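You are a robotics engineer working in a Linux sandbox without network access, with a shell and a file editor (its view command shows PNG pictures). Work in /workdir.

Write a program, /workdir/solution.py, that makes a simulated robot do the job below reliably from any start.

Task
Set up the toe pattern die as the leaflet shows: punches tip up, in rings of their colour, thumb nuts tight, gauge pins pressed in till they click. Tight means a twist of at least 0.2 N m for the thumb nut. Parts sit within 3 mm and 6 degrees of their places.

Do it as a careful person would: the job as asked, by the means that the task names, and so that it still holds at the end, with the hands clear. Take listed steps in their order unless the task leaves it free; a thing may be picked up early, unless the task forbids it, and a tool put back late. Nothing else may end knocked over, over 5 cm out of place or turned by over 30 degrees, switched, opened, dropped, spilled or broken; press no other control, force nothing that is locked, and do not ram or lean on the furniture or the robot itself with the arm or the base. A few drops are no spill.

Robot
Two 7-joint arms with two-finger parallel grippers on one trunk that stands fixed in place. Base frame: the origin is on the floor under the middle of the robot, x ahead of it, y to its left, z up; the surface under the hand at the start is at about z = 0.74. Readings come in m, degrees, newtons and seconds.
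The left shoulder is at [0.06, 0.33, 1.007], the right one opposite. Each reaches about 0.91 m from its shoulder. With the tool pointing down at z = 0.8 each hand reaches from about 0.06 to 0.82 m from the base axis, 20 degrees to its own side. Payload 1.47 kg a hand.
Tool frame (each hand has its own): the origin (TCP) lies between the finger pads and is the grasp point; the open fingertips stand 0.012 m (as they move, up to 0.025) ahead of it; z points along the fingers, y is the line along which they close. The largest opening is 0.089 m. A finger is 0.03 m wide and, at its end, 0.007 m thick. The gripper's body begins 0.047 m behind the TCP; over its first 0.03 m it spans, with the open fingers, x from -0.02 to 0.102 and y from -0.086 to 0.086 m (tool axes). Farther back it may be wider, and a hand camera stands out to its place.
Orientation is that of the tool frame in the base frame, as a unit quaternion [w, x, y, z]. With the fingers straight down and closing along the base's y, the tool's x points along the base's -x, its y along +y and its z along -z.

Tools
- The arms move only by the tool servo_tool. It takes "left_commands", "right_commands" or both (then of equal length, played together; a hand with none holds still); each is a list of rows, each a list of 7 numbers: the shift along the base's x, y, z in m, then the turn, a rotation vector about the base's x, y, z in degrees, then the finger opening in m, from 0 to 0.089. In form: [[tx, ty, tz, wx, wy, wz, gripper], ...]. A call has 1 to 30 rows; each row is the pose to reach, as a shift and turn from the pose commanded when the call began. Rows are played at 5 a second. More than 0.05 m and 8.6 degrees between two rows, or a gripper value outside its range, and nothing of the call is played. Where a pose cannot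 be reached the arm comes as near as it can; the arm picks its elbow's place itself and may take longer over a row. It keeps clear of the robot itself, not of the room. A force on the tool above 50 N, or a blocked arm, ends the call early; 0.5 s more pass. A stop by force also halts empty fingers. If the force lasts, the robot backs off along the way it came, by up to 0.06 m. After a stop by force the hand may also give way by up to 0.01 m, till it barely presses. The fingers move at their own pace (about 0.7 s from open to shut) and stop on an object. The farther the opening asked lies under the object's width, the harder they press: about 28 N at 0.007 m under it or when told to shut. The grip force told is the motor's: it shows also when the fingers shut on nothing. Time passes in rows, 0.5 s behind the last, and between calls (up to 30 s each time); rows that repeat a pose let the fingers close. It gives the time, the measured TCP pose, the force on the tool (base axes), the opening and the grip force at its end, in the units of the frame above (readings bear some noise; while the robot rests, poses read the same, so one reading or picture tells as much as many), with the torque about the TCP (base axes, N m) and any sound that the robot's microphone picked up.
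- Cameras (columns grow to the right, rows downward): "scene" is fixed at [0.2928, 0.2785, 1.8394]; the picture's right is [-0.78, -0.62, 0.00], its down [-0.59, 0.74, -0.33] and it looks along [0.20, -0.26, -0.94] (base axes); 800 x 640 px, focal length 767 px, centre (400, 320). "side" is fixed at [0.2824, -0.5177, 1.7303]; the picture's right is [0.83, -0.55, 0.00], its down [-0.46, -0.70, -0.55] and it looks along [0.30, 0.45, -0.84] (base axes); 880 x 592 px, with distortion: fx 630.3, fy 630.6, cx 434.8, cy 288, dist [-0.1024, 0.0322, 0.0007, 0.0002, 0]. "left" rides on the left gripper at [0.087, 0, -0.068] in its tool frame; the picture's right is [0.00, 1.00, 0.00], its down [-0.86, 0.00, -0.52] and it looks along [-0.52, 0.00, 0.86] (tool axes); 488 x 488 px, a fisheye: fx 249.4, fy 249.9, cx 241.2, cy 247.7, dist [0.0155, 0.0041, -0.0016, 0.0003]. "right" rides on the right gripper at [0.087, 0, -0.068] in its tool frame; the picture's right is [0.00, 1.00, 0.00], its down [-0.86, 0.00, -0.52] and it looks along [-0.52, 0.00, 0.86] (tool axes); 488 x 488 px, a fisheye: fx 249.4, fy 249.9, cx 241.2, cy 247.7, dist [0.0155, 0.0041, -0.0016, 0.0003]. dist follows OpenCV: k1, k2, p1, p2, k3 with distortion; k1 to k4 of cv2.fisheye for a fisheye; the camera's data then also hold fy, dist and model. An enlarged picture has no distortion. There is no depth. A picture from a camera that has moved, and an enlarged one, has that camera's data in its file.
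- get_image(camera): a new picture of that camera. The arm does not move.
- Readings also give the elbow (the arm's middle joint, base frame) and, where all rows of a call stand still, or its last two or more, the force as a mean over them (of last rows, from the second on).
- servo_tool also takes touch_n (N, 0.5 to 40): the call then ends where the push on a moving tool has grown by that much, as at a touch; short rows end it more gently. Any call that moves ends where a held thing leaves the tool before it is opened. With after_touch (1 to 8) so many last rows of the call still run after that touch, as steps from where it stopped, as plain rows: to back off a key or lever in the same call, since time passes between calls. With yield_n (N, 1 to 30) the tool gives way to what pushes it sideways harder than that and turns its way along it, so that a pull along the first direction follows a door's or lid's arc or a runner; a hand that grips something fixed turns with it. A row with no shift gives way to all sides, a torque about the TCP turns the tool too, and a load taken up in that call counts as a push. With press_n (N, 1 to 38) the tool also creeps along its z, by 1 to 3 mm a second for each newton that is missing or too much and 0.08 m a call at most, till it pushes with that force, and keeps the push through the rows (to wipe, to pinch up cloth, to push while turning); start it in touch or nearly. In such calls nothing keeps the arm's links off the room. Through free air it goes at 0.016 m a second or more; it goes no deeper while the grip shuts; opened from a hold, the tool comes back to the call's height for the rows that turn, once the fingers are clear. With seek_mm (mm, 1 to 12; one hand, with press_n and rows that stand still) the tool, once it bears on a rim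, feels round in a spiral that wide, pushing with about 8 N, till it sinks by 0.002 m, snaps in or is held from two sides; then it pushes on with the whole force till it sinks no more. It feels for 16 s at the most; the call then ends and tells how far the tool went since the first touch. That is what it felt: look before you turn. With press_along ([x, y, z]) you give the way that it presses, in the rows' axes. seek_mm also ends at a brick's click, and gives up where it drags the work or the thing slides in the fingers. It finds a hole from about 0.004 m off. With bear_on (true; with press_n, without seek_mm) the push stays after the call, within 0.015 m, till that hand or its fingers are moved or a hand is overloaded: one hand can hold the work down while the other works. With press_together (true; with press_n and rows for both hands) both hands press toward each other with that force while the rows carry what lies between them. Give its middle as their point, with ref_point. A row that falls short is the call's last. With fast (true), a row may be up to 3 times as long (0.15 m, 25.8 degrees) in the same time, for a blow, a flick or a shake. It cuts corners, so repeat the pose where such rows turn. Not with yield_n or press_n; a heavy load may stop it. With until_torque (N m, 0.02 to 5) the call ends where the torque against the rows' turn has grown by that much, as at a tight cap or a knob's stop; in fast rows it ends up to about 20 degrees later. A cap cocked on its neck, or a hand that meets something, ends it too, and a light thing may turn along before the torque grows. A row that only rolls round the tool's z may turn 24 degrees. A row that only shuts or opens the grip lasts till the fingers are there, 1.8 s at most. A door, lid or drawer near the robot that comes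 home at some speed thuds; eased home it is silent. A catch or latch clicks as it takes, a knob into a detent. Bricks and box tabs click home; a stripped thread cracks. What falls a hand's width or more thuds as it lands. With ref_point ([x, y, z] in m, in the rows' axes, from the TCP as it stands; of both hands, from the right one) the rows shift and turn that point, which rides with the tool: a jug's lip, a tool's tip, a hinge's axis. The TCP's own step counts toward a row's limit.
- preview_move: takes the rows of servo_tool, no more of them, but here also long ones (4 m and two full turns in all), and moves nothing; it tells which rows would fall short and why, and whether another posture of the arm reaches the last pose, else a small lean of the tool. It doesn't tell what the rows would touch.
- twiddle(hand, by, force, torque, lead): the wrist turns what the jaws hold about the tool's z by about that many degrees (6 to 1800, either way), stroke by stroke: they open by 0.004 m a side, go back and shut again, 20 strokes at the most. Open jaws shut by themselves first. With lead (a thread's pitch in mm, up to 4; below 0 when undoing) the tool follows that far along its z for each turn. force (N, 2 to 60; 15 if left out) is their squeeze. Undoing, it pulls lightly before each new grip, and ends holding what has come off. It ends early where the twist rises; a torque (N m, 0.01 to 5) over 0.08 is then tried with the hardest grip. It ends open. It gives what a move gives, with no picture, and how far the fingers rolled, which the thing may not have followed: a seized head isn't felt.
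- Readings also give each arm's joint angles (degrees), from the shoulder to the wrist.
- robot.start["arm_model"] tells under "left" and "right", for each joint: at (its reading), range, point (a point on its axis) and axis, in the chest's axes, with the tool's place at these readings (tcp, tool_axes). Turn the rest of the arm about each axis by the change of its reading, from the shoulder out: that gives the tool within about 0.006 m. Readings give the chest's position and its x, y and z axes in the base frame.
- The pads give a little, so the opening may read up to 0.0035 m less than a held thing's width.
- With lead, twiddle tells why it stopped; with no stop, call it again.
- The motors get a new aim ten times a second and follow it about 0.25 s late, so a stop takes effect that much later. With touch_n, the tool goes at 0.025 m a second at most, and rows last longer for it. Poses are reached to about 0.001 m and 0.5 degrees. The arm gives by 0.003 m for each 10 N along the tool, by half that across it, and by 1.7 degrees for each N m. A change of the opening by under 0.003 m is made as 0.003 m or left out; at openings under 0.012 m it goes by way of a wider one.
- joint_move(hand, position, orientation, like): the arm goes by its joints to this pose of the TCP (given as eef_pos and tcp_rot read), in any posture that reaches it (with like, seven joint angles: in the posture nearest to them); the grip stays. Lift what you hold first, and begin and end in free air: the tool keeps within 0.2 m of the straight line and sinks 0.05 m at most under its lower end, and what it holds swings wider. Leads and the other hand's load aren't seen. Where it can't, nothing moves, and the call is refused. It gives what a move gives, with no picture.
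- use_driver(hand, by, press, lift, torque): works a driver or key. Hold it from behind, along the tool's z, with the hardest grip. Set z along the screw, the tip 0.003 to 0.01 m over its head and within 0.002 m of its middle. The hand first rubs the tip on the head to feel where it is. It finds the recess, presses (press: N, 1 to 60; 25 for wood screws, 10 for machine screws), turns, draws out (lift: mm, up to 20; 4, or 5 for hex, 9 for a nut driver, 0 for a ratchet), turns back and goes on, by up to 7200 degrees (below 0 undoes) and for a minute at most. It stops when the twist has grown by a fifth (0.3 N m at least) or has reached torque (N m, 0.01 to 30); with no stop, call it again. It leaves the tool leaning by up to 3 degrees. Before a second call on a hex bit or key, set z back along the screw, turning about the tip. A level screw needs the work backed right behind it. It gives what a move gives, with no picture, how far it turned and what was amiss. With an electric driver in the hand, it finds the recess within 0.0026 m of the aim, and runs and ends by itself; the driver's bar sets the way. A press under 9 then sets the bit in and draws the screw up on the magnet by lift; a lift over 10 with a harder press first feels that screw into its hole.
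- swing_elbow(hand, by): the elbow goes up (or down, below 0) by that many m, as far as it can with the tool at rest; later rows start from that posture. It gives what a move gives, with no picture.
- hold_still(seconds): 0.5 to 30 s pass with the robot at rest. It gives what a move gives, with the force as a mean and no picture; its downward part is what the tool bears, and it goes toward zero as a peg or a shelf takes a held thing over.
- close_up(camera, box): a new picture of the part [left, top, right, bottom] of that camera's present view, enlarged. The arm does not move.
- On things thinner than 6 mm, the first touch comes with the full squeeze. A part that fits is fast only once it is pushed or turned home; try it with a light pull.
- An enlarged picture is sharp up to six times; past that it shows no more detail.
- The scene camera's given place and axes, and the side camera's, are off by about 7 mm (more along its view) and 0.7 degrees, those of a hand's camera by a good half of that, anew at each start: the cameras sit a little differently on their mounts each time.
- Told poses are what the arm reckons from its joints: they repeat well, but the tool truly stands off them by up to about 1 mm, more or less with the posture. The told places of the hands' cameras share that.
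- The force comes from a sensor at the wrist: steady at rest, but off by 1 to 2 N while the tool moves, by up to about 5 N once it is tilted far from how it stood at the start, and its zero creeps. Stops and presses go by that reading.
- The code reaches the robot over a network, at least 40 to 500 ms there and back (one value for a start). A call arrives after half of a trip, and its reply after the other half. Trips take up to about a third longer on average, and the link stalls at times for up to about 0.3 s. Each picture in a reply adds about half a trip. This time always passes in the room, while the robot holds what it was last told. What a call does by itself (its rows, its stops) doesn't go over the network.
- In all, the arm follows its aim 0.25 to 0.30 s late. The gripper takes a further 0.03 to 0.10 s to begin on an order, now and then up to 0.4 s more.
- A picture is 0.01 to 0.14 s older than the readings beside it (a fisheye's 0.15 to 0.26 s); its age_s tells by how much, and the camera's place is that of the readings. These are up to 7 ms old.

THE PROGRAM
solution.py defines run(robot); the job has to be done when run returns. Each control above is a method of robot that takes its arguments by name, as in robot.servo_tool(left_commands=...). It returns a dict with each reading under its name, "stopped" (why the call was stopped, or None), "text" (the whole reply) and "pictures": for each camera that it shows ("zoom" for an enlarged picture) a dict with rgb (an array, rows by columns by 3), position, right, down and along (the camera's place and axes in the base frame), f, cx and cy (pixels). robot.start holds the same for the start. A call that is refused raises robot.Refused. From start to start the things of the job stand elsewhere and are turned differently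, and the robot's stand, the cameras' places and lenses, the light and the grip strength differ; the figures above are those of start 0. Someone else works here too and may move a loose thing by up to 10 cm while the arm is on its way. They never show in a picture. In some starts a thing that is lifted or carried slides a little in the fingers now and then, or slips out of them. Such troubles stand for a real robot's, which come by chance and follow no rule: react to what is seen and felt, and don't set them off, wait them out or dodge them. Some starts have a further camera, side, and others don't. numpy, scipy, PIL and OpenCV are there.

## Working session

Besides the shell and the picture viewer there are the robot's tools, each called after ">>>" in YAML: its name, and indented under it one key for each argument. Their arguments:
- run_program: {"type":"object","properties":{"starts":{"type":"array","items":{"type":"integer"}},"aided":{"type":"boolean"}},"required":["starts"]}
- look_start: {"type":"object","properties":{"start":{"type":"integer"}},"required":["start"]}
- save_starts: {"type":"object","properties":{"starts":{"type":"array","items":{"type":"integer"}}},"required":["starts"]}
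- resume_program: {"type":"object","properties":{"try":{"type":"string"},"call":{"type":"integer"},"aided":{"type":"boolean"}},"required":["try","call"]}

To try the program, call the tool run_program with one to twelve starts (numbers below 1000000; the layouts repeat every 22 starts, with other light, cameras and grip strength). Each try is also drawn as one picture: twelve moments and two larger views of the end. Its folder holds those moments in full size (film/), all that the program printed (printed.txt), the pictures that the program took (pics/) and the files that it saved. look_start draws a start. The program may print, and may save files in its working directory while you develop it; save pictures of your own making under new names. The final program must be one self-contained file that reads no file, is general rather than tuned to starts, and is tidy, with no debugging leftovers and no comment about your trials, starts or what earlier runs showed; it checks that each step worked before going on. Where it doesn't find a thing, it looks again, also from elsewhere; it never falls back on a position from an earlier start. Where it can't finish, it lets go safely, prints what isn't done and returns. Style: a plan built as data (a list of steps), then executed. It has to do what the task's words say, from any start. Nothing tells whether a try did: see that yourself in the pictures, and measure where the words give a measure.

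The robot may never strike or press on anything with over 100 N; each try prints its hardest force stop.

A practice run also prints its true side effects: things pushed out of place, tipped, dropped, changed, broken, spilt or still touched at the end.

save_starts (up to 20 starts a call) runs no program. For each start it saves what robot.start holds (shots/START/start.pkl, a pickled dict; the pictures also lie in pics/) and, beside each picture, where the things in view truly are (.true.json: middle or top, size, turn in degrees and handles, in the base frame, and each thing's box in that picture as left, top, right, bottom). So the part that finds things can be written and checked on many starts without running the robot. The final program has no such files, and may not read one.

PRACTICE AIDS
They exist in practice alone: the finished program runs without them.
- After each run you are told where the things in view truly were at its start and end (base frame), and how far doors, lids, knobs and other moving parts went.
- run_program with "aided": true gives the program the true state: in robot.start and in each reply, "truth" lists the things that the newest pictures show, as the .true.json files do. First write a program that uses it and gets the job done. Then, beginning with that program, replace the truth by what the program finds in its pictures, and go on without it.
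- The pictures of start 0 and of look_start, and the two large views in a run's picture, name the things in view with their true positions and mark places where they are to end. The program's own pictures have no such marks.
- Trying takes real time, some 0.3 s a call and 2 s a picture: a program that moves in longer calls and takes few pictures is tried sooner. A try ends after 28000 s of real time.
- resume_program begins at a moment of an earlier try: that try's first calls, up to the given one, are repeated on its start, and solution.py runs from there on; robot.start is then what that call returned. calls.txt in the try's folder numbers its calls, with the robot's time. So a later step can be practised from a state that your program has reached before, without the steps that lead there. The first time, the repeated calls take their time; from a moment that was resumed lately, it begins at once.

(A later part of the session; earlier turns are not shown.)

```bash
cd /workdir; cat src/p6_job.py src/p7_main.py
```

```text
# ---------------------------------------------------------------- the job

class Job:
    CRUISE = TABLE + 108
    VIEWPOINTS = [(0, 0, 0), (100, -90, -30), (-40, -130, 20), (110, 50, -20)]
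    ATTEMPTS = 6

    def __init__(self, robot):
        self.robot = robot
        self.arms = [Arm(robot, "left"), Arm(robot, "right")]
        self.bench = Bench()

    # ---- getting about

    def lifted(self, arm, tool):
        """The tool pose, raised till the hand and its load pass over everything on the bench."""
        points = hand_points(round(arm.gap))[0]
        if arm.load:
            points = np.vstack([points, apply(arm.hold, box_points(arm.load.shape.low, arm.load.shape.high, 100))])
        return arm.drawn_in(raised(tool, max(0, self.CRUISE - apply(tool, points)[:, 2].min())))

    def cross(self, arm, goal, opening=None):
        """Up, across and down to the goal, drawing back on the way where the leaflet is too near."""
        gap = arm.gap if opening is None else opening
        start, end = self.lifted(arm, arm.aimed), self.lifted(arm, goal)
        skip = [thing for thing in self.bench.things if thing.kind != "leaflet"]
        for back in (0, 50, 100, 150):
            middle = [shifted(start, (-back, 0, 0)), shifted(end, (-back, 0, 0))] if back else []
            path = [start, *middle, end, goal]
            if min(self.bench.clearance(tool_pose(aim[:3], *aim[3:]), gap, skip) for aim in arm.course(path, 30)) > 0:
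                break
        stride = 30 if arm.load else 45
        if not np.allclose(start, arm.aimed, atol=1):
            arm.move(start, stride=stride, rest=0)
        arm.mind_posture(path, self.bench.middle()[1] + Bench.LEFT_WALL - 30)
        arm.move(*path, opening=opening, stride=stride)

    def park(self, arm, viewpoint=(0, 0, 0)):
        """Takes the hand out of the other's way, to where its camera overlooks the bench."""
        middle = self.bench.middle()[1] if self.bench.one("die") else -10
        place = np.array((490, middle + 270, 1040) if arm.side == "left" else (460, middle - 320, 1040))
        tool = tool_pose(place + np.multiply(viewpoint, (1, arm.outward, 1)), 0, 30)
        if not np.allclose(tool, arm.aimed, atol=5):
            self.cross(arm, tool, None if arm.load else 89)

    def travel(self, arm, goal, opening=None):
        for other in self.arms:
            if other is not arm:
                self.park(other)
        self.cross(arm, goal, opening)

    def back_off(self, arm):
        """Loosens empty fingers and draws the hand straight up."""
        if not arm.load:
            arm.grip(min(arm.gap + 5, 89))
        if arm.pose[2, 3] < self.CRUISE + 25:
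            arm.move(arm.drawn_in(raised(arm.aimed, LOOK_HEIGHT)), stride=10)

    # ---- looking

    def overlook(self, attempt):
        """Whole pictures of the bench from both hands; each attempt looks from elsewhere."""
        for arm in self.arms:
            self.park(arm, self.VIEWPOINTS[attempt % len(self.VIEWPOINTS)])
        return [arm.look() for arm in self.arms]

    def calibrate(self, arm):
        """Finds how the hand's camera truly sits, from views of the die with the wrist turned."""
        die = self.bench.one("die")
        bearing = arm.bearing(die.pose)
        above = arm.drawn_in(tool_pose(die.pose[:3, 3] + (-20, 0, 185), 0))[:3, 3]
        poses = [tool_pose(above, bearing + turn) for turn in (-100, 0, 100)]
        views = []
        for tool in poses + [tool_pose(above + (-60, 0, 10), bearing, 20)]:
            self.travel(arm, tool, 89)
            views.append(arm.zoom(die.shape, die.pose, 22))
        correction, pose, good = calibration(views, die.shape, die.pose)
        if good < 3:
            raise Setback(f"the {arm.side} camera did not see the die well")
        arm.correction, die.pose, die.doubt = correction, levelled(pose, TABLE), 0.0

    def find_die(self, attempt):
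        bench = self.bench
        bench.things = []
        bench.find_slab("die", "blue", [TABLE], self.overlook(attempt), True)
        if not bench.one("die"):
            raise Setback("the die is not in sight")
        for arm in self.arms:
            self.calibrate(arm)
        die = bench.one("die").pose
        bench.things += [Thing("stud", die @ STUD_LINE @ at(*place)) for place in STUDS]
        bench.things += [Thing("lug", die @ at(-7.5, y), 1) for y in (-138, 138)]

    def survey(self, attempt):
        """Finds anew all that is not yet on the die, and looks from elsewhere while something is missing."""
        bench = self.bench
        bench.forget([thing for thing in bench.loose("block", *HANDLING) if not bench.lies_on(thing, "die")])
        for viewpoint in range(attempt, attempt + 3):
            views = self.overlook(viewpoint)
            bench.find_leaflet(views)
            if not bench.one("block"):
                bench.find_slab("block", "wood", [TABLE], views, bench.free_cells("die", "rack"))
            bench.find_plates(views)
            bench.find_rings(self.arms, views)
            if not bench.lacks("leaflet", "block", *PLATES, *LYING_LOOSE):
                break
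        block, arm = bench.one("block"), self.arms[1]
        if block:
            self.travel(arm, arm.drawn_in(block.pose @ tool_pose((5, 0, 150), 0)), 89)
            bench.stock_block(arm)

    def examine(self, arm, thing, kinds, doubts, *searches):
        """Measures a part as the best fitting of the kinds, from other sides too where need be. Tells whether it is there."""
        here, centre = arm.aimed, at(*thing.pose[:3, 3])
        for turn in (0, 40, -40):
            if turn:
                self.travel(arm, arm.drawn_in(raised(centre @ at(yaw=turn) @ inverse(centre) @ here, 25)))
            view = self.bench.close_view(arm, thing, 6 + max(searches[0][:3]))
            fits = {kind: fit(view, SHAPES[kind], thing.pose, doubts, *searches) for kind in kinds}
            kind = max(fits, key=lambda kind: fits[kind].support)
            if fits[kind].support > 0.55:
                thing.kind, thing.pose, thing.doubt = kind, fits[kind].pose, 0.3
                return True
        self.bench.forget([thing])
        return False

    # ---- taking a part

    def take(self, grasp):
        """Looks closely at the part and grips it. Tells whether it did; it doesn't where the look calls for a new choice."""
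        bench, (_, arm, thing, grip) = self.bench, grasp
        kind, expected = thing.kind, thing.pose
        self.travel(arm, raised(expected @ grip.tool, LOOK_HEIGHT), open_gap(grip.gap))
        if bench.lies_on(thing, "block"):
            bench.follow_block(arm)
            if not self.examine(arm, thing, RINGS if kind in RINGS else [kind], (1, 1, 0.3, 0.5, 0.5, 0), (3.5, 3.5, 0, 0, 0, 0)):
                return False
            bench.holes.add(min(SLOTS, key=lambda slot: apart(bench.one("block").pose @ at(*slot), thing.pose)))
        elif not self.examine(arm, thing, [kind], (5, 5, 0.3, 0.2, 0.2, 3 * (kind in PLATES)),
                              (11, 11, 0, 0, 0, 4 * (kind in PLATES))):
            raise Setback(f"the {kind} is not where it was")
        if thing.kind != kind or apart(thing.pose, expected) > 5:
            return False
        tool = thing.pose @ grip.tool
        arm.move(*([] if apart(arm.aimed, tool) < 8 else [raised(tool, LOOK_HEIGHT)]), raised(tool, 22), rest=0)
        if not arm.feel(tool, 5, stride=5):
            raise Setback(f"the fingers met something beside the {kind}")
        arm.grip(0)
        if abs(arm.gap + 1 - grip.gap) > 3:
            raise Setback(f"the fingers missed the {kind}")
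        arm.load, arm.hold = thing, inverse(arm.pose) @ thing.pose
        arm.hold[1, 3] -= apply(arm.hold, (0, 0, thing.shape.height / 2))[1]
        bench.forget([thing])
        arm.move(raised(arm.aimed, 22), stride=8, rest=0)
        return True

    # ---- putting it down

    def measure_load(self, arm):
        """Finds how the part lies in the fingers."""
        thing = arm.load
        if thing.kind in PLATES:
            turn, thing.pose = np.eye(4), arm.pose @ arm.hold
            found = self.bench.measure(arm, thing, (1, 3, 2, 3, 0.7, 0.7), (0, 6, 6, 6, 0, 0), (2, 0, 0, 0, 0, 1))
        else:
            turn = at(yaw=np.degrees(np.arctan2(arm.hold[1, 0], -arm.hold[1, 1])))
            thing.pose = arm.pose @ arm.hold @ turn
            found = self.bench.measure(arm, thing, (0.7, 1, 2.5, 1, 4, 0), (0, 2.5, 12, 0, 0, 0), (0, 0, 0, 2, 14, 0))
        if found.support > 0.55:
            arm.hold = inverse(arm.pose) @ found.pose @ inverse(turn)

    def sight(self, arm, goal, pose):
        """Where a pose that belongs to the goal lies, going by a look at the goal's guide from the hand."""
        if not goal.guide:
            return pose
        self.bench.things.append(arm.load)
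        found = self.bench.measure(arm, goal.guide, (2, 2, 0.5, 0.2, 0.2, 1), (2.5, 2.5, 0, 0, 0, 0))
        self.bench.forget([arm.load])
        return found.pose @ inverse(goal.guide.pose) @ pose if found.support > 0.5 else pose

    def let_down(self, arm, goal, target, drop):
        """Lowers the part to drop over the target, feeling for the way in. Tells whether it got deep enough."""
        def height():
            return (arm.pose @ arm.hold)[2, 3] - target[2, 3]

        arm.move(raised(target, goal.mouth + 4) @ inverse(arm.hold), stride=10)
        tool = raised(target, drop) @ inverse(arm.hold)
        for _ in range(3):
            arm.feel(tool, 6)
            if height() < goal.drop + 1.5 or not goal.guide:
                return True
            arm.seek()
            if height() < goal.drop + 1.5:
                return True
            tool = raised(arm.aimed, drop - height())
        return False

    def put(self, arm, goal):
        """Sets the held part on the goal, lets go and sees that it rests there."""
        thing = arm.load
        for _ in range(3):
            setting = best_setting(self.bench, arm, thing, arm.hold, arm.gap, goal)
            if not setting:
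                raise Setback(f"the hand has no room to set the {thing.kind} down")
            self.travel(arm, raised(setting.pose, goal.mouth + HOVER) @ inverse(arm.hold))
            self.measure_load(arm)
            target = self.sight(arm, goal, setting.pose)
            if self.let_down(arm, goal, target, setting.drop):
                break
        else:
            raise Setback(f"the {thing.kind} does not go in")
        if goal.push:
            thing.clicked = arm.push(arm.hold[:3, 3], target[:3, 3] + (0, 0, setting.drop - 2), goal.push)
        arm.load, thing.pose = None, setting.pose
        self.bench.things.append(thing)
        arm.grip(release_gap(arm.gap))
        self.confirm(arm, thing, setting.pose, goal.mouth, goal.mouth if goal.push else 2)

    def confirm(self, arm, thing, pose, leeway, slack=2):
        """Lifts the hand and sees that the part is at the pose. It is sought up to leeway higher, and passes up to slack."""
        arm.move(arm.drawn_in(raised(arm.aimed, LOOK_HEIGHT)))
        thing.pose, plate = pose, thing.kind in PLATES
        if not self.examine(arm, thing, [thing.kind], (0.7, 0.7, 4, 1, 1, 0.7 * plate), (2, 2, min(leeway, 14), 0, 0, 0)):
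            raise Setback(f"the {thing.kind} is not where it was put")
        if leeway:
            if thing.pose[2, 3] - pose[2, 3] > slack:
                raise Setback(f"the {thing.kind} stands too high")
            thing.pose, thing.doubt = pose, 0.0

    # ---- the steps

    def seat(self, step, height):
        return self.bench.one("die").pose @ STUD_LINE @ at(*step.place, height)

    def bring(self, step):
        """Brings a part to rest at the step's place."""
        bench, handling = self.bench, HANDLING[step.kind]
        goal = Goal(turned_round(step.kind, self.seat(step, handling.rest)), handling.drop - handling.rest,
                    handling.mouth - handling.rest, bench.one(handling.guide), 36, handling.push)
        for _ in range(10):
            things = bench.loose(step.kind)
            if not things:
                raise Setback(f"no {step.kind} is in sight")
            things = [thing for thing in things if bench.lies_on(thing, "die")] or things
            grasp, place = choose_move(bench, self.arms, things, goal)
            if self.take(grasp):
                self.put(grasp.arm, place)
                if place is goal:
                    grasp.thing.step = step
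                    return
        raise Setback(f"the {step.kind} could not be brought to its place")

    def stand_over(self, thing, depth, gap):
        """Brings the best placed hand over a part on the die, and gives the arm and the tool's pose at the part."""
        arm, tool = best_stance(self.bench, self.arms, thing, depth, gap)
        self.travel(arm, arm.drawn_in(raised(tool, LOOK_HEIGHT)), open_gap(thing.shape.width))
        expected = thing.pose
        if not self.examine(arm, thing, [thing.kind], (0.7, 0.7, 4, 1, 1, 0), (2, 2, 11, 0, 0, 0)):
            raise Setback(f"the {thing.kind} is not where it was put")
        top = (0, 0, thing.shape.height)
        return arm, shifted(tool, apply(thing.pose, top) - apply(expected, top))

    def screw_tight(self, nut, seat):
        arm, tool = self.stand_over(nut, 13, nut.shape.width)
        arm.move(raised(tool, 16))
        if not arm.feel(tool, 5):
            raise Setback("the fingers met something beside the thumb nut")
        if not any(arm.screw(1800, TIGHT) for _ in range(6)):
            raise Setback("the thumb nut does not come tight")
        self.confirm(arm, nut, seat, 9)

    def press_home(self, pin, seat):
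        """Pushes on the head of a pin that has not yet clicked, with shut fingers."""
        if pin.clicked:
            return
        arm, tool = self.stand_over(pin, 0, 0)
        head, proud = apply(pin.pose, (0, 0, pin.shape.height)), pin.pose[2, 3] - seat[2, 3]
        arm.move(raised(tool, 10), opening=0, rest=4)
        pin.clicked = arm.push(apply(inverse(tool), head), head - (0, 0, proud + 5), 34)
        self.confirm(arm, pin, seat, 11)
        if not pin.clicked and proud > 1:
            raise Setback("the gauge pin did not click")

    def do(self, step):
        if not any(thing.step is step for thing in self.bench.things):
            self.bring(step)
        if step.finish:
            thing = next(thing for thing in self.bench.things if thing.step is step)
            getattr(self, step.finish)(thing, self.seat(step, HANDLING[step.kind].seat))

    # ---- setbacks

    def free_hands(self):
        """Draws the hands back and puts down what they hold."""
        for arm in self.arms:
            self.back_off(arm)
            if arm.load:
                goals = [goal for goal in stopovers(self.bench, arm.load)
                         if best_setting(self.bench, arm, arm.load, arm.hold, arm.gap, goal)]
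                if not goals:
                    raise Setback(f"there is no place to put the {arm.load.kind} down")
                self.put(arm, goals[0])

    def persist(self, action):
        """Runs action(attempt) till it meets no setback. Tells whether it got through."""
        for attempt in range(self.ATTEMPTS):
            try:
                if attempt:
                    self.free_hands()
                action(attempt)
                return True
            except (Setback, self.robot.Refused) as setback:
                print("Setback:", setback)
        return False

    def carry_out(self, step):
        def action(attempt):
            if attempt:
                self.survey(attempt - 1)
            self.do(step)
        return self.persist(action)

    def withdraw(self, _):
        for arm in self.arms:
            self.park(arm)


def run(robot):
    job, steps = Job(robot), list(PLAN)
    if job.persist(job.find_die) and job.persist(job.survey):
        while steps and job.carry_out(steps[0]):
            steps.pop(0)
    if steps:
        job.persist(lambda _: job.free_hands())
    job.persist(job.withdraw)
    for step in steps:
        print(f"Not done: the {step.kind} at {step.place}")
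    if not steps:
        print("The die is set up.")
```

```bash
cd /workdir; cat src/dev.py src/devrun.py; cat mont.py; cat lib_dev.py; ls runs | tail -30; ls tmp
```

```text
# ================================================================ development harness
import pickle as _pickle, time as _time, os as _os, traceback as _tb

class _Proxy:
    def __init__(s, robot, n=0):
        s._r, s.n, s.start, s.Refused = robot, n, robot.start, robot.Refused
        s.t = robot.start.get('time', 0)
    def __getattr__(s, name):
        f = getattr(s._r, name)
        def call(**kw):
            t = _time.time()
            r = f(**kw); s.n += 1; s.t = r.get('time', s.t)
            h = 'left' if ('left_commands' in kw or kw.get('hand') == 'left' or kw.get('camera') == 'left') else 'right'
            opts = {k: v for k, v in kw.items() if not k.endswith('_commands')}
            if name in ('close_up', 'get_image'):
                _log(f'  #{s.n} {name} {opts}')
            else:
                extra = [l for l in r['text'].split('\n') if l.strip() and not l.startswith(('left_', 'right_', 'chest', 'time', 'left joints', 'right joints'))]
                rows = kw.get(h + '_commands', [])
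                _log(f"  #{s.n} t{s.t:.0f} {name[:5]} {h[0]} {len(rows)} {opts or ''} p{np.round(np.array(r[h+'_eef_pos'])*1e3,1).tolist()} g{r[h+'_finger_gap']*1e3:.1f} F{r[h+'_wrist_force']} j{[int(v) for v in r[h+'_joint angles']]} ey{r[h+'_elbow'][1]:.2f} {extra or ''}")
            return r
        return call

_LOG = open('log.txt', 'w')
def _log(*a):
    _LOG.write(' '.join(str(x) for x in a) + '\n'); _LOG.flush()
_print = print
def print(*a):
    _log('>>', *a)
    _print(f'#{_R.n}', *a)
_R = None
def _p6(M):
    return np.round(np.r_[M[:3, 3], Rotation.from_matrix(M[:3, :3]).as_rotvec(degrees=True)], 2).tolist()
_fit, _nfit = fit, [0]
def fit(view, shape, guess, doubts, *searches):
    out = _fit(view, shape, guess, doubts, *searches)
    name = next((k for k, v in SHAPES.items() if v is shape), '?'); _nfit[0] += 1
    tag = f"f{_R.n:04d}_{_nfit[0]:03d}_{name.replace(' ', '_')}"
    _log(f'    {tag} sup {out.support:.2f}/{out.shown} at {np.round(out.pose[:3,3],2).tolist()} yaw {yaw_of(out.pose):.2f} d {_p6(inverse(guess) @ out.pose)}')
    im = np.ascontiguousarray(view.picture['rgb'][..., ::-1])
    for P, c in ((guess, (255, 128, 0)), (out.pose, (0, 0, 255))):
        pts, _ = shown_outline(view, shape, P)
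        if len(pts):
            for u in view.project(apply(P, pts)):
                cv2.circle(im, (int(u[0] * 16), int(u[1] * 16)), 12, c, -1, cv2.LINE_AA, 4)
    cv2.imwrite(tag + '.jpg', im, [cv2.IMWRITE_JPEG_QUALITY, 85])
    pic = dict(view.picture); pic['rgb'] = cv2.imencode('.jpg', np.ascontiguousarray(pic['rgb']), [cv2.IMWRITE_JPEG_QUALITY, 97, cv2.IMWRITE_JPEG_SAMPLING_FACTOR, cv2.IMWRITE_JPEG_SAMPLING_FACTOR_444])[1]
    _pickle.dump(dict(pic=pic, corr=inverse(view.told) @ view.pose, screens=view.screens, kind=name, guess=guess, doubts=doubts, searches=searches, out=tuple(out)), open(tag + '.pkl', 'wb'))
    return out
_move = Arm.move
def _move2(self, *a, **k):
    try:
        return _move(self, *a, **k)
    finally:
        _log('      aim err', np.round(self.coordinates(self.pose, self.aim[3]) - self.aim, 1).tolist())
Arm.move = _move2

_choose = choose_move
def choose_move(bench, arms, things, goal):
    t = _time.process_time()
    g, p = _choose(bench, arms, things, goal)
    _log(f'  -- choose {g.thing.kind} at {np.round(g.thing.pose[:3,3],1).tolist()} {g.arm.side} att {np.round(attitude_of(g.thing.pose @ g.grip.tool)).tolist()} cost {g.cost:.1f} {"" if p is goal else "STOPOVER " + str(np.round(p.poses[0][:3,3]).tolist())} cpu {_time.process_time()-t:.1f}')
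    return g, p
_setting = Job.let_down
def _let_down(self, arm, goal, target, drop):
    _log(f'  -- let_down target {np.round(target[:3,3],2).tolist()} drop {drop:.1f} att {np.round(attitude_of(target @ inverse(arm.hold)),1).tolist()} hold {_p6(arm.hold)}')
    return _setting(self, arm, goal, target, drop)
Job.let_down = _let_down
_survey = Job.survey
def _survey2(self, attempt):
    try:
        return _survey(self, attempt)
    finally:
        for t in self.bench.things:
            _log(f'      {t.kind} {np.round(t.pose[:3,3],1).tolist()} yaw {yaw_of(t.pose):.1f} {"placed" if t.step else ""}')
Job.survey = _survey2

def _plain(o, memo):
    if id(o) in memo: return ('@ref', id(o))
    if isinstance(o, (Job, Arm, Bench, Thing, Linkage)):
        memo[id(o)] = 1
        return ('@obj', id(o), type(o).__name__, {k: _plain(v, memo) for k, v in vars(o).items() if k != 'robot'})
    if isinstance(o, Step): return ('@step', PLAN.index(o))
    if isinstance(o, list): return [_plain(v, memo) for v in o]
    return o
def _build(o, memo, robot):
    if isinstance(o, tuple) and o and isinstance(o[0], str):
        if o[0] == '@ref': return memo[o[1]]
        if o[0] == '@step': return PLAN[o[1]]
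        if o[0] == '@obj':
            x = memo[o[1]] = object.__new__(globals()[o[2]])
            for k, v in o[3].items(): setattr(x, k, _build(v, memo, robot))
            if o[2] in ('Arm', 'Job'): x.robot = robot
            return x
    if isinstance(o, list): return [_build(v, memo, robot) for v in o]
    return o
def _save(job, k):
    _pickle.dump((_R.n, _plain(job, {})), open(f'state{k:02d}.pkl', 'wb'))
    _log(f'==== state {k} at call {_R.n}, real {_time.time()-_T0:.0f} s, cpu {_time.process_time():.0f} s')
_T0 = _time.time()
class _Skip(Exception): pass
_play = Arm.play
def _play2(self, *a, **k):
    try:
        return _play(self, *a, **k)
    except Setback as e:
        if SKIP and 'slipped' in str(e):
            print(e, np.round(self.pose[:3, 3]).tolist()); raise _Skip()
        raise
Arm.play = _play2
def run(robot):
    global _R
    _R = robot = _Proxy(robot)
    try:
        if RESUME:
            robot.n, st = _pickle.load(open(f'/workdir/runs/{RESUME[0]}/state{RESUME[1]:02d}.pkl', 'rb'))
            job, k = _build(st, {}, robot), RESUME[1]
        else:
            job, k = Job(robot), 0
            if not (job.persist(job.find_die) and job.persist(job.survey)):
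                return
        while k < min(STOP, len(PLAN)):
            _save(job, k)
            try:
                if not job.carry_out(PLAN[k]):
                    job.persist(lambda _: job.free_hands())
                    break
            except _Skip:
                _save(job, 50 + k); job.free_hands(); job.overlook(0)
                print('skipped', k)
                if PLAN[k].kind in PLATES: break
            k += 1
        _save(job, k)
        if k >= len(PLAN) or k < STOP:
            job.persist(job.withdraw)
        print('DONE' if k == len(PLAN) else f'ENDED at step {k}', f't={robot.t:.0f}')
    except Exception:
        print(_tb.format_exc()[-700:])
import sys,glob; from lib_dev import *
d=sys.argv[1]; fs=[]
for pat in sys.argv[4:]: fs+=sorted(glob.glob(f'runs/{d}*/{pat}*.jpg') if '/' not in d else glob.glob(f'{d}/{pat}*.jpg'))
montage(fs,'tmp/a.png',int(sys.argv[2]),float(sys.argv[3])); print(len(fs))
import cv2, numpy as np, json
def load(path):
    p=json.load(open(path.replace('.png','.json')))
    p={k:(np.array(v) if isinstance(v,list) else v) for k,v in p.items()}
    p['rgb']=cv2.imread(path)[:,:,::-1].copy()
    return p
def montage(paths,out,cols=3,scale=1.0):
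    ims=[cv2.imread(p) if isinstance(p,str) else p for p in paths]
    ims=[cv2.resize(i,None,fx=scale,fy=scale,interpolation=cv2.INTER_AREA if scale<1 else cv2.INTER_CUBIC) for i in ims]
    h=max(i.shape[0] for i in ims); w=max(i.shape[1] for i in ims)
    rows=(len(ims)+cols-1)//cols
    M=np.zeros((rows*h,cols*w,3),np.uint8)
    for k,i in enumerate(ims):
        M[k//cols*h:k//cols*h+i.shape[0],k%cols*w:k%cols*w+i.shape[1]]=i
        lab=paths[k].split('/')[-1] if isinstance(paths[k],str) else str(k)
        cv2.putText(M,lab,(k%cols*w+4,k//cols*h+14),0,0.45,(0,255,255),1)
    cv2.imwrite(out,M)
016_start7
017_start1
017_start10
017_start11
017_start13
017_start15
017_start16
017_start17
017_start21
017_start3
017_start5
017_start6
017_start8
018_start0
018_start11
018_start15
018_start16
018_start17
018_start3
019_start15
020_start23
020_start25
020_start27
020_start28
020_start30
020_start32
020_start33
020_start35
020_start39
020_start43
a.png
b.png
c.png
c1.py
c2.py
cal0.npy
d1.py
e1.py
e2.py
exp.py
k1.py
k2.py
lay.py
layouts.pkl
m0.png
m1.png
m2.png
m3.png
o1.txt
o2.txt
pinexp.py
plan_all.py
r1.py
r2.py
r3.py
r4.py
r5.py
r6.py
r7.py
r8.py
refit.py
t1.py
t2.py
t3.py
t4.py
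t5.py
t6.py
v1.py
v2.py
world.py
```

```bash
cd /workdir; grep -n ">>" runs/020_start33/log.txt; grep -n "#249 " runs/020_start33/log.txt; awk '/state 10 /,/#250 /' runs/020_start33/log.txt | cut -c1-260 | head -70
```

```text
560:>> Setback: the small punch is not where it was put
712:>> Setback: the small punch is not where it was put
970:>> Setback: no small punch is in sight
1243:>> Setback: no small punch is in sight
1439:>> Setback: no small punch is in sight
1660:>> Setback: no small punch is in sight
1967:>> Setback: no small punch is in sight
2192:>> Setback: no small punch is in sight
2200:>> ENDED at step 11 t=1242
558:  #249 close_up {'camera': 'right', 'box': [191, 204, 292, 314]}
==== state 10 at call 226, real 456 s, cpu 30 s
  -- choose small punch at [670.5, -372.0, 745.0] right att [-11.0, 15.0, 0.0] cost 19.2  cpu 1.5
  #227 t430 servo r 1  p[731.7, 58.2, 875.9] g12.7 F[-0.1, 0.3, 0.3] j[23, 56, 12, 54, -12, 49, 6] ey-0.21 
      aim err [0.1, -0.3, -0.2, 0.0, 0.0, 0.0]
  #228 t434 servo r 14  p[662.7, -370.9, 837.3] g19.9 F[0.2, 0.2, 0.1] j[-3, 25, 0, 110, -3, 29, 11] ey-0.34 
      aim err [-0.1, -0.2, 0.2, -0.1, 0.0, -0.0]
  #229 close_up {'camera': 'right', 'box': [30, 164, 295, 387]}
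    f0229_131_block sup 0.95/127 at [687.2, -292.8, 740.12] yaw -11.43 d [1.06, 0.92, 0.12, 0.01, -0.05, -0.26]
  #230 close_up {'camera': 'right', 'box': [211, 237, 258, 303]}
    f0230_132_large_punch sup 0.31/126 at [673.38, -371.95, 744.92] yaw -11.43 d [2.14, -0.32, -0.08, -0.09, -0.01, -0.0]
    f0230_133_medium_punch sup 0.43/138 at [672.48, -371.67, 744.9] yaw -11.43 d [1.21, -0.22, -0.1, -0.13, 0.04, -0.0]
    f0230_134_small_punch sup 0.94/144 at [671.59, -371.39, 744.97] yaw -11.43 d [0.28, -0.12, -0.03, 0.05, -0.06, 0.0]
  #231 t436 servo r 1  p[664.8, -369.6, 814.6] g19.9 F[0.1, 0.3, 0.5] j[-2, 28, 0, 110, -4, 26, 11] ey-0.34 
      aim err [0.8, 0.3, 0.7, 0.1, 0.1, -0.1]
  #232 t438 servo r 6 {'touch_n': 5} p[664.2, -369.5, 791.9] g19.9 F[0.2, 0.1, 0.6] j[-2, 30, 0, 110, -4, 23, 11] ey-0.34 
  #233 t439 servo r 3  p[664.2, -369.8, 791.7] g8.0 F[0.0, -0.5, 0.1] j[-2, 30, 0, 110, -4, 23, 11] ey-0.34 
  #234 t440 servo r 3  p[664.7, -369.7, 813.5] g8.0 F[-0.1, 0.3, -0.4] j[-2, 28, 0, 110, -4, 26, 11] ey-0.34 
      aim err [0.7, 0.2, -0.4, 0.1, -0.1, -0.1]
  #235 t442 servo r 3  p[664.4, -369.8, 894.6] g8.0 F[0.1, 0.1, 0.1] j[-3, 20, 0, 107, -3, 37, 10] ey-0.34 
      aim err [0.4, 0.1, -0.1, 0.1, -0.1, -0.1]
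  #236 t446 servo r 18  p[726.3, 14.9, 853.6] g8.0 F[0.5, 0.1, 0.5] j[17, 55, 15, 58, -10, 53, -14] ey-0.23 
      aim err [0.1, -0.1, -0.1, 0.1, 0.1, -0.1]
  #237 close_up {'camera': 'right', 'box': [175, 239, 295, 379]}
    f0237_135_small_punch sup 0.66/146 at [731.01, 21.04, 804.36] yaw 44.67 d [-0.03, 1.26, -2.52, -0.65, -0.72, -0.0]
  #238 close_up {'camera': 'right', 'box': [65, 117, 336, 376]}
    f0238_136_punch_holder sup 0.89/258 at [716.78, 40.74, 764.26] yaw 179.56 d [0.87, -0.36, 0.26, 0.02, 0.11, 0.04]
  -- let_down target [730.63, 20.63, 764.29] drop 11.0 att [44.5, 14.3, 0.5] hold [-5.48, -1.29, 49.52, 178.03, 0.02, 22.22]
  #239 t448 servo r 4  p[726.8, 14.7, 835.2] g8.0 F[0.1, 0.2, 0.0] j[17, 57, 15, 57, -9, 52, -14] ey-0.23 
      aim err [-0.1, 0.1, -0.3, -0.0, 0.2, -0.0]
  #240 t450 servo r 6 {'touch_n': 6} p[728.1, 15.1, 828.6] g8.0 F[0.6, 0.3, 4.2] j[17, 58, 15, 56, -9, 52, -15] ey-0.23 
  #241 t467 servo r 10 {'press_n': 8, 'press_along': [0, 0, -1], 'seek_mm': 3} p[727.2, 14.8, 824.8] g8.0 F[0.2, -2.1, 9.2] j[18, 57, 14, 58, -9, 50, -13] ey-0.23 ['the right tool went since the first touch: [-0.0009, -0.0002, -0.0039]']
  #242 t469 servo r 3  p[727.0, 15.0, 824.9] g12.7 F[0.5, 0.4, 0.1] j[18, 57, 14, 58, -9, 50, -13] ey-0.23 
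  #243 t470 servo r 4  p[724.1, 16.5, 861.2] g12.7 F[0.0, 0.2, -0.5] j[18, 56, 15, 55, -9, 56, -14] ey-0.23 
      aim err [0.0, 0.0, 0.0, 0.0, 0.0, 0.0]
  #244 close_up {'camera': 'right', 'box': [197, 219, 286, 322]}
    f0244_137_small_punch sup 0.42/150 at [731.92, 18.96, 774.96] yaw 44.52 d [-0.59, -1.23, 10.96, 1.45, 0.08, 0.0]
  #245 t472 servo r 1  p[724.0, 17.3, 875.8] g12.7 F[0.6, 0.2, -0.3] j[18, 55, 15, 53, -9, 58, -14] ey-0.23 
      aim err [-0.1, 0.8, 0.2, 0.0, 0.0, 0.0]
  #246 t475 servo r 10  p[712.0, 4.8, 886.3] g12.7 F[0.8, 0.0, 0.1] j[13, 60, 25, 44, -9, 70, -56] ey-0.25 
      aim err [-0.1, 0.2, 0.0, 0.1, 0.1, -0.2]
  #247 close_up {'camera': 'right', 'box': [213, 194, 315, 303]}
    f0247_138_small_punch sup 0.33/133 at [732.07, 21.03, 758.56] yaw 44.52 d [0.96, 0.14, -5.44, 0.05, 0.26, 0.0]
  #248 t479 servo r 15  p[723.5, 22.4, 885.8] g12.7 F[0.1, 0.2, 0.0] j[28, 55, 2, 50, -8, 60, 28] ey-0.20 
      aim err [0.1, 0.2, -0.3, 0.1, -0.0, -0.1]
  #249 close_up {'camera': 'right', 'box': [191, 204, 292, 314]}
    f0249_139_small_punch sup 0.33/143 at [731.67, 20.81, 765.16] yaw 44.52 d [0.53, 0.26, 1.16, -0.43, 0.22, -0.0]
>> Setback: the small punch is not where it was put
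  #250 t480 servo l 3  p[489.5, 310.4, 1039.3] g88.7 F[0.1, -0.1, 0.4] j[-33, -36, 32, 143, 30, 40, -19] ey0.23 
```

View /workdir/start0/pics/000_scene.png

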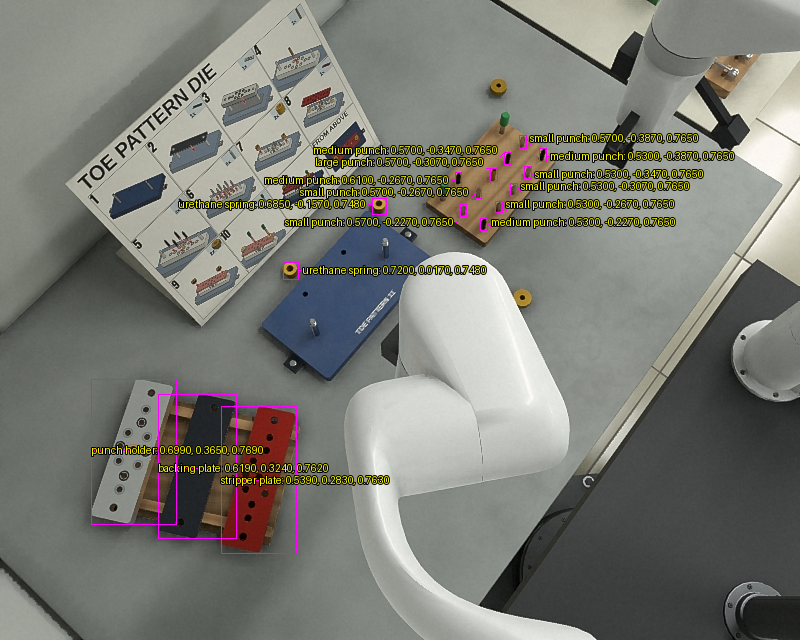

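```bash
cd /workdir; python3 mont.py 020_start33 3 0.9 f0237 f0238 f0244 f0247 f0249; grep -h -A3 "let_down" runs/020_start33/log.txt | cut -c1-200 | grep -v "aim err" | head -60
```

```text
5
  -- let_down target [717.22, 37.93, 759.82] drop 9.0 att [-90.7, 10.5, 0.2] hold [-0.32, 0.1, 19.63, 121.58, 121.82, 11.21]
  #61 t123 servo l 5  p[717.2, 40.9, 839.5] g56.0 F[0.5, -0.4, -2.9] j[4, 62, 37, 51, -24, 69, -60] ey0.28 
  #62 t128 servo l 22 {'touch_n': 6} p[716.8, 41.3, 788.0] g56.0 F[0.0, -0.1, -3.4] j[3, 66, 35, 53, -25, 63, -60] ey0.28 
--
  -- let_down target [717.57, 41.65, 763.92] drop 3.0 att [-90.4, 11.0, -0.2] hold [-1.29, -0.13, 25.31, 121.13, 121.99, 11.86]
  #79 t157 servo l 5  p[717.4, 44.9, 845.9] g56.0 F[-0.1, -0.1, -4.7] j[3, 62, 36, 50, -23, 69, -60] ey0.28 
  #80 t158 servo l 23 {'touch_n': 6} p[718.0, 45.2, 841.9] g56.0 F[0.8, -0.6, -2.0] j[3, 62, 36, 50, -23, 69, -61] ey0.28 ["stopped in row 5 (left hand): the force on the tool changed by as much as wa
--
  -- let_down target [717.7, 41.6, 764.32] drop 0.0 att [29.6, 15.0, 0.1] hold [-10.12, -1.25, 48.53, 174.97, 22.83, 22.98]
  #98 t194 servo r 4  p[715.9, 38.8, 835.8] g8.0 F[0.3, -0.2, -0.2] j[21, 56, 13, 58, -13, 51, 5] ey-0.22 
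  #99 t197 servo r 10 {'touch_n': 6} p[716.1, 38.9, 813.6] g8.0 F[0.0, 0.2, 0.1] j[22, 58, 13, 59, -14, 49, 6] ey-0.22 
--
  -- let_down target [736.87, 41.77, 764.05] drop 0.0 att [14.6, 18.9, 0.4] hold [-17.63, -1.66, 47.74, 177.24, -0.13, 29.39]
  #115 t220 servo r 4  p[738.3, 40.3, 836.4] g8.0 F[0.1, -0.1, 0.2] j[25, 59, 9, 54, -16, 48, 22] ey-0.20 
  #116 t222 servo r 10 {'touch_n': 6} p[738.7, 40.7, 829.5] g8.0 F[-0.1, -0.3, -1.0] j[25, 60, 9, 54, -16, 48, 22] ey-0.20 ["stopped in row 6 (right hand): the force on the tool changed by as much as 
--
  -- let_down target [698.32, 40.58, 764.22] drop 0.0 att [14.3, 5.4, -1.2] hold [1.81, -2.51, 47.49, -177.79, -23.61, -8.51]
  #133 t254 servo r 5  p[693.0, 37.9, 833.2] g8.0 F[-0.3, 0.0, -0.4] j[27, 63, 9, 42, -12, 70, 20] ey-0.19 
  #134 t257 servo r 10 {'touch_n': 6} p[692.2, 38.4, 811.3] g8.0 F[1.0, 2.3, 0.6] j[27, 64, 9, 45, -12, 66, 21] ey-0.19 
--
  -- let_down target [717.51, 78.74, 764.21] drop 0.0 att [29.4, 19.0, -0.1] hold [-12.66, -0.05, 47.2, 173.72, 23.25, 28.97]
  #150 t279 servo r 5  p[714.5, 77.5, 834.4] g8.0 F[-0.4, -0.1, -0.3] j[24, 58, 13, 56, -16, 47, 9] ey-0.20 
  #151 t281 servo r 10 {'touch_n': 6} p[715.7, 77.8, 830.9] g8.0 F[0.1, 0.5, 0.5] j[25, 59, 13, 56, -16, 47, 9] ey-0.20 ["stopped in row 6 (right hand): the force on the tool changed by as much as was
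--
  -- let_down target [716.85, 2.68, 764.03] drop 0.0 att [29.3, 7.1, 0.8] hold [-0.53, -1.17, 48.87, 170.92, 46.02, 10.22]
  #168 t310 servo r 5  p[713.0, -1.4, 833.9] g8.0 F[-0.6, -0.1, -0.2] j[20, 59, 13, 51, -11, 63, 1] ey-0.22 
  #169 t312 servo r 10 {'touch_n': 6} p[713.0, -1.4, 828.4] g8.0 F[0.1, -0.1, -0.2] j[20, 59, 12, 52, -11, 62, 1] ey-0.22 ["stopped in row 6 (right hand): the force on the tool changed by as much as w
--
  -- let_down target [717.32, 99.11, 764.45] drop 0.0 att [14.8, 22.6, 0.4] hold [-20.25, -1.55, 46.91, 171.99, 22.67, 34.15]
  #186 t352 servo r 4  p[718.5, 97.7, 837.0] g8.0 F[0.0, 0.3, -0.2] j[31, 60, 5, 53, -16, 46, 27] ey-0.18 
  #187 t355 servo r 10 {'touch_n': 6} p[718.6, 97.5, 815.8] g8.0 F[-0.4, 0.2, 0.0] j[31, 62, 5, 53, -16, 43, 28] ey-0.18 
--
  -- let_down target [718.06, -16.33, 764.36] drop 0.0 att [-15.2, 11.6, 0.5] hold [-13.29, -1.34, 47.82, 175.7, 22.89, 17.69]
  #203 t379 servo r 5  p[721.0, -18.9, 836.0] g8.0 F[0.2, 0.3, -0.3] j[25, 55, 2, 57, -11, 58, 47] ey-0.21 
  #204 t380 servo r 10 {'touch_n': 6} p[721.0, -18.9, 829.8] g8.0 F[-0.5, 0.4, -0.1] j[25, 56, 2, 57, -11, 58, 47] ey-0.21 ["stopped in row 5 (right hand): the force on the tool changed by as much as 
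--
  -- let_down target [731.41, 61.77, 764.64] drop 0.0 att [28.8, 19.0, 0.4] hold [-18.46, -1.26, 47.58, 173.38, 22.34, 28.75]
  #221 t412 servo r 4  p[734.2, 60.7, 837.6] g8.0 F[0.1, 0.3, 0.1] j[24, 60, 12, 52, -13, 48, 6] ey-0.20 
  #222 t414 servo r 10 {'touch_n': 6} p[735.0, 61.4, 831.5] g8.0 F[-0.1, 0.5, -0.2] j[24, 61, 12, 51, -13, 48, 6] ey-0.20 ["stopped in row 6 (right hand): the force on the tool changed by as much as w
--
  -- let_down target [730.63, 20.63, 764.29] drop 11.0 att [44.5, 14.3, 0.5] hold [-5.48, -1.29, 49.52, 178.03, 0.02, 22.22]
  #239 t448 servo r 4  p[726.8, 14.7, 835.2] g8.0 F[0.1, 0.2, 0.0] j[17, 57, 15, 57, -9, 52, -14] ey-0.23 
  #240 t450 servo r 6 {'touch_n': 6} p[728.1, 15.1, 828.6] g8.0 F[0.6, 0.3, 4.2] j[17, 58, 15, 56, -9, 52, -15] ey-0.23 
--
  -- let_down target [730.83, 22.02, 764.33] drop 11.0 att [44.6, 15.1, 0.5] hold [-5.47, -1.01, 48.15, 174.51, 22.9, 22.87]
  #282 t530 servo r 4  p[727.4, 16.5, 836.2] g8.0 F[0.9, 0.6, 2.3] j[23, 56, 5, 57, 0, 51, -19] ey-0.22 
  #283 t531 servo r 6 {'touch_n': 6} p[728.6, 17.1, 834.6] g8.0 F[1.5, 1.3, 1.6] j[22, 56, 6, 57, 0, 51, -19] ey-0.22 ["stopped in row 5 (right hand): the force on the tool changed by as much as was a
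--
  -- let_down target [731.72, 21.95, 764.46] drop 11.0 att [44.6, 15.5, 0.9] hold [-6.21, -0.56, 49.08, 174.1, 22.76, 23.35]
  #370 t678 servo r 4  p[727.5, 16.6, 836.4] g8.0 F[1.1, 0.8, 1.9] j[25, 56, 0, 58, 6, 51, -22] ey-0.21 
  #371 t680 servo r 6 {'touch_n': 6} p[728.1, 17.2, 835.3] g8.0 F[0.7, 1.5, 1.6] j[25, 56, 0, 58, 7, 50, -22] ey-0.21 ["stopped in row 5 (right hand): the force on the tool changed by as much as was a
```

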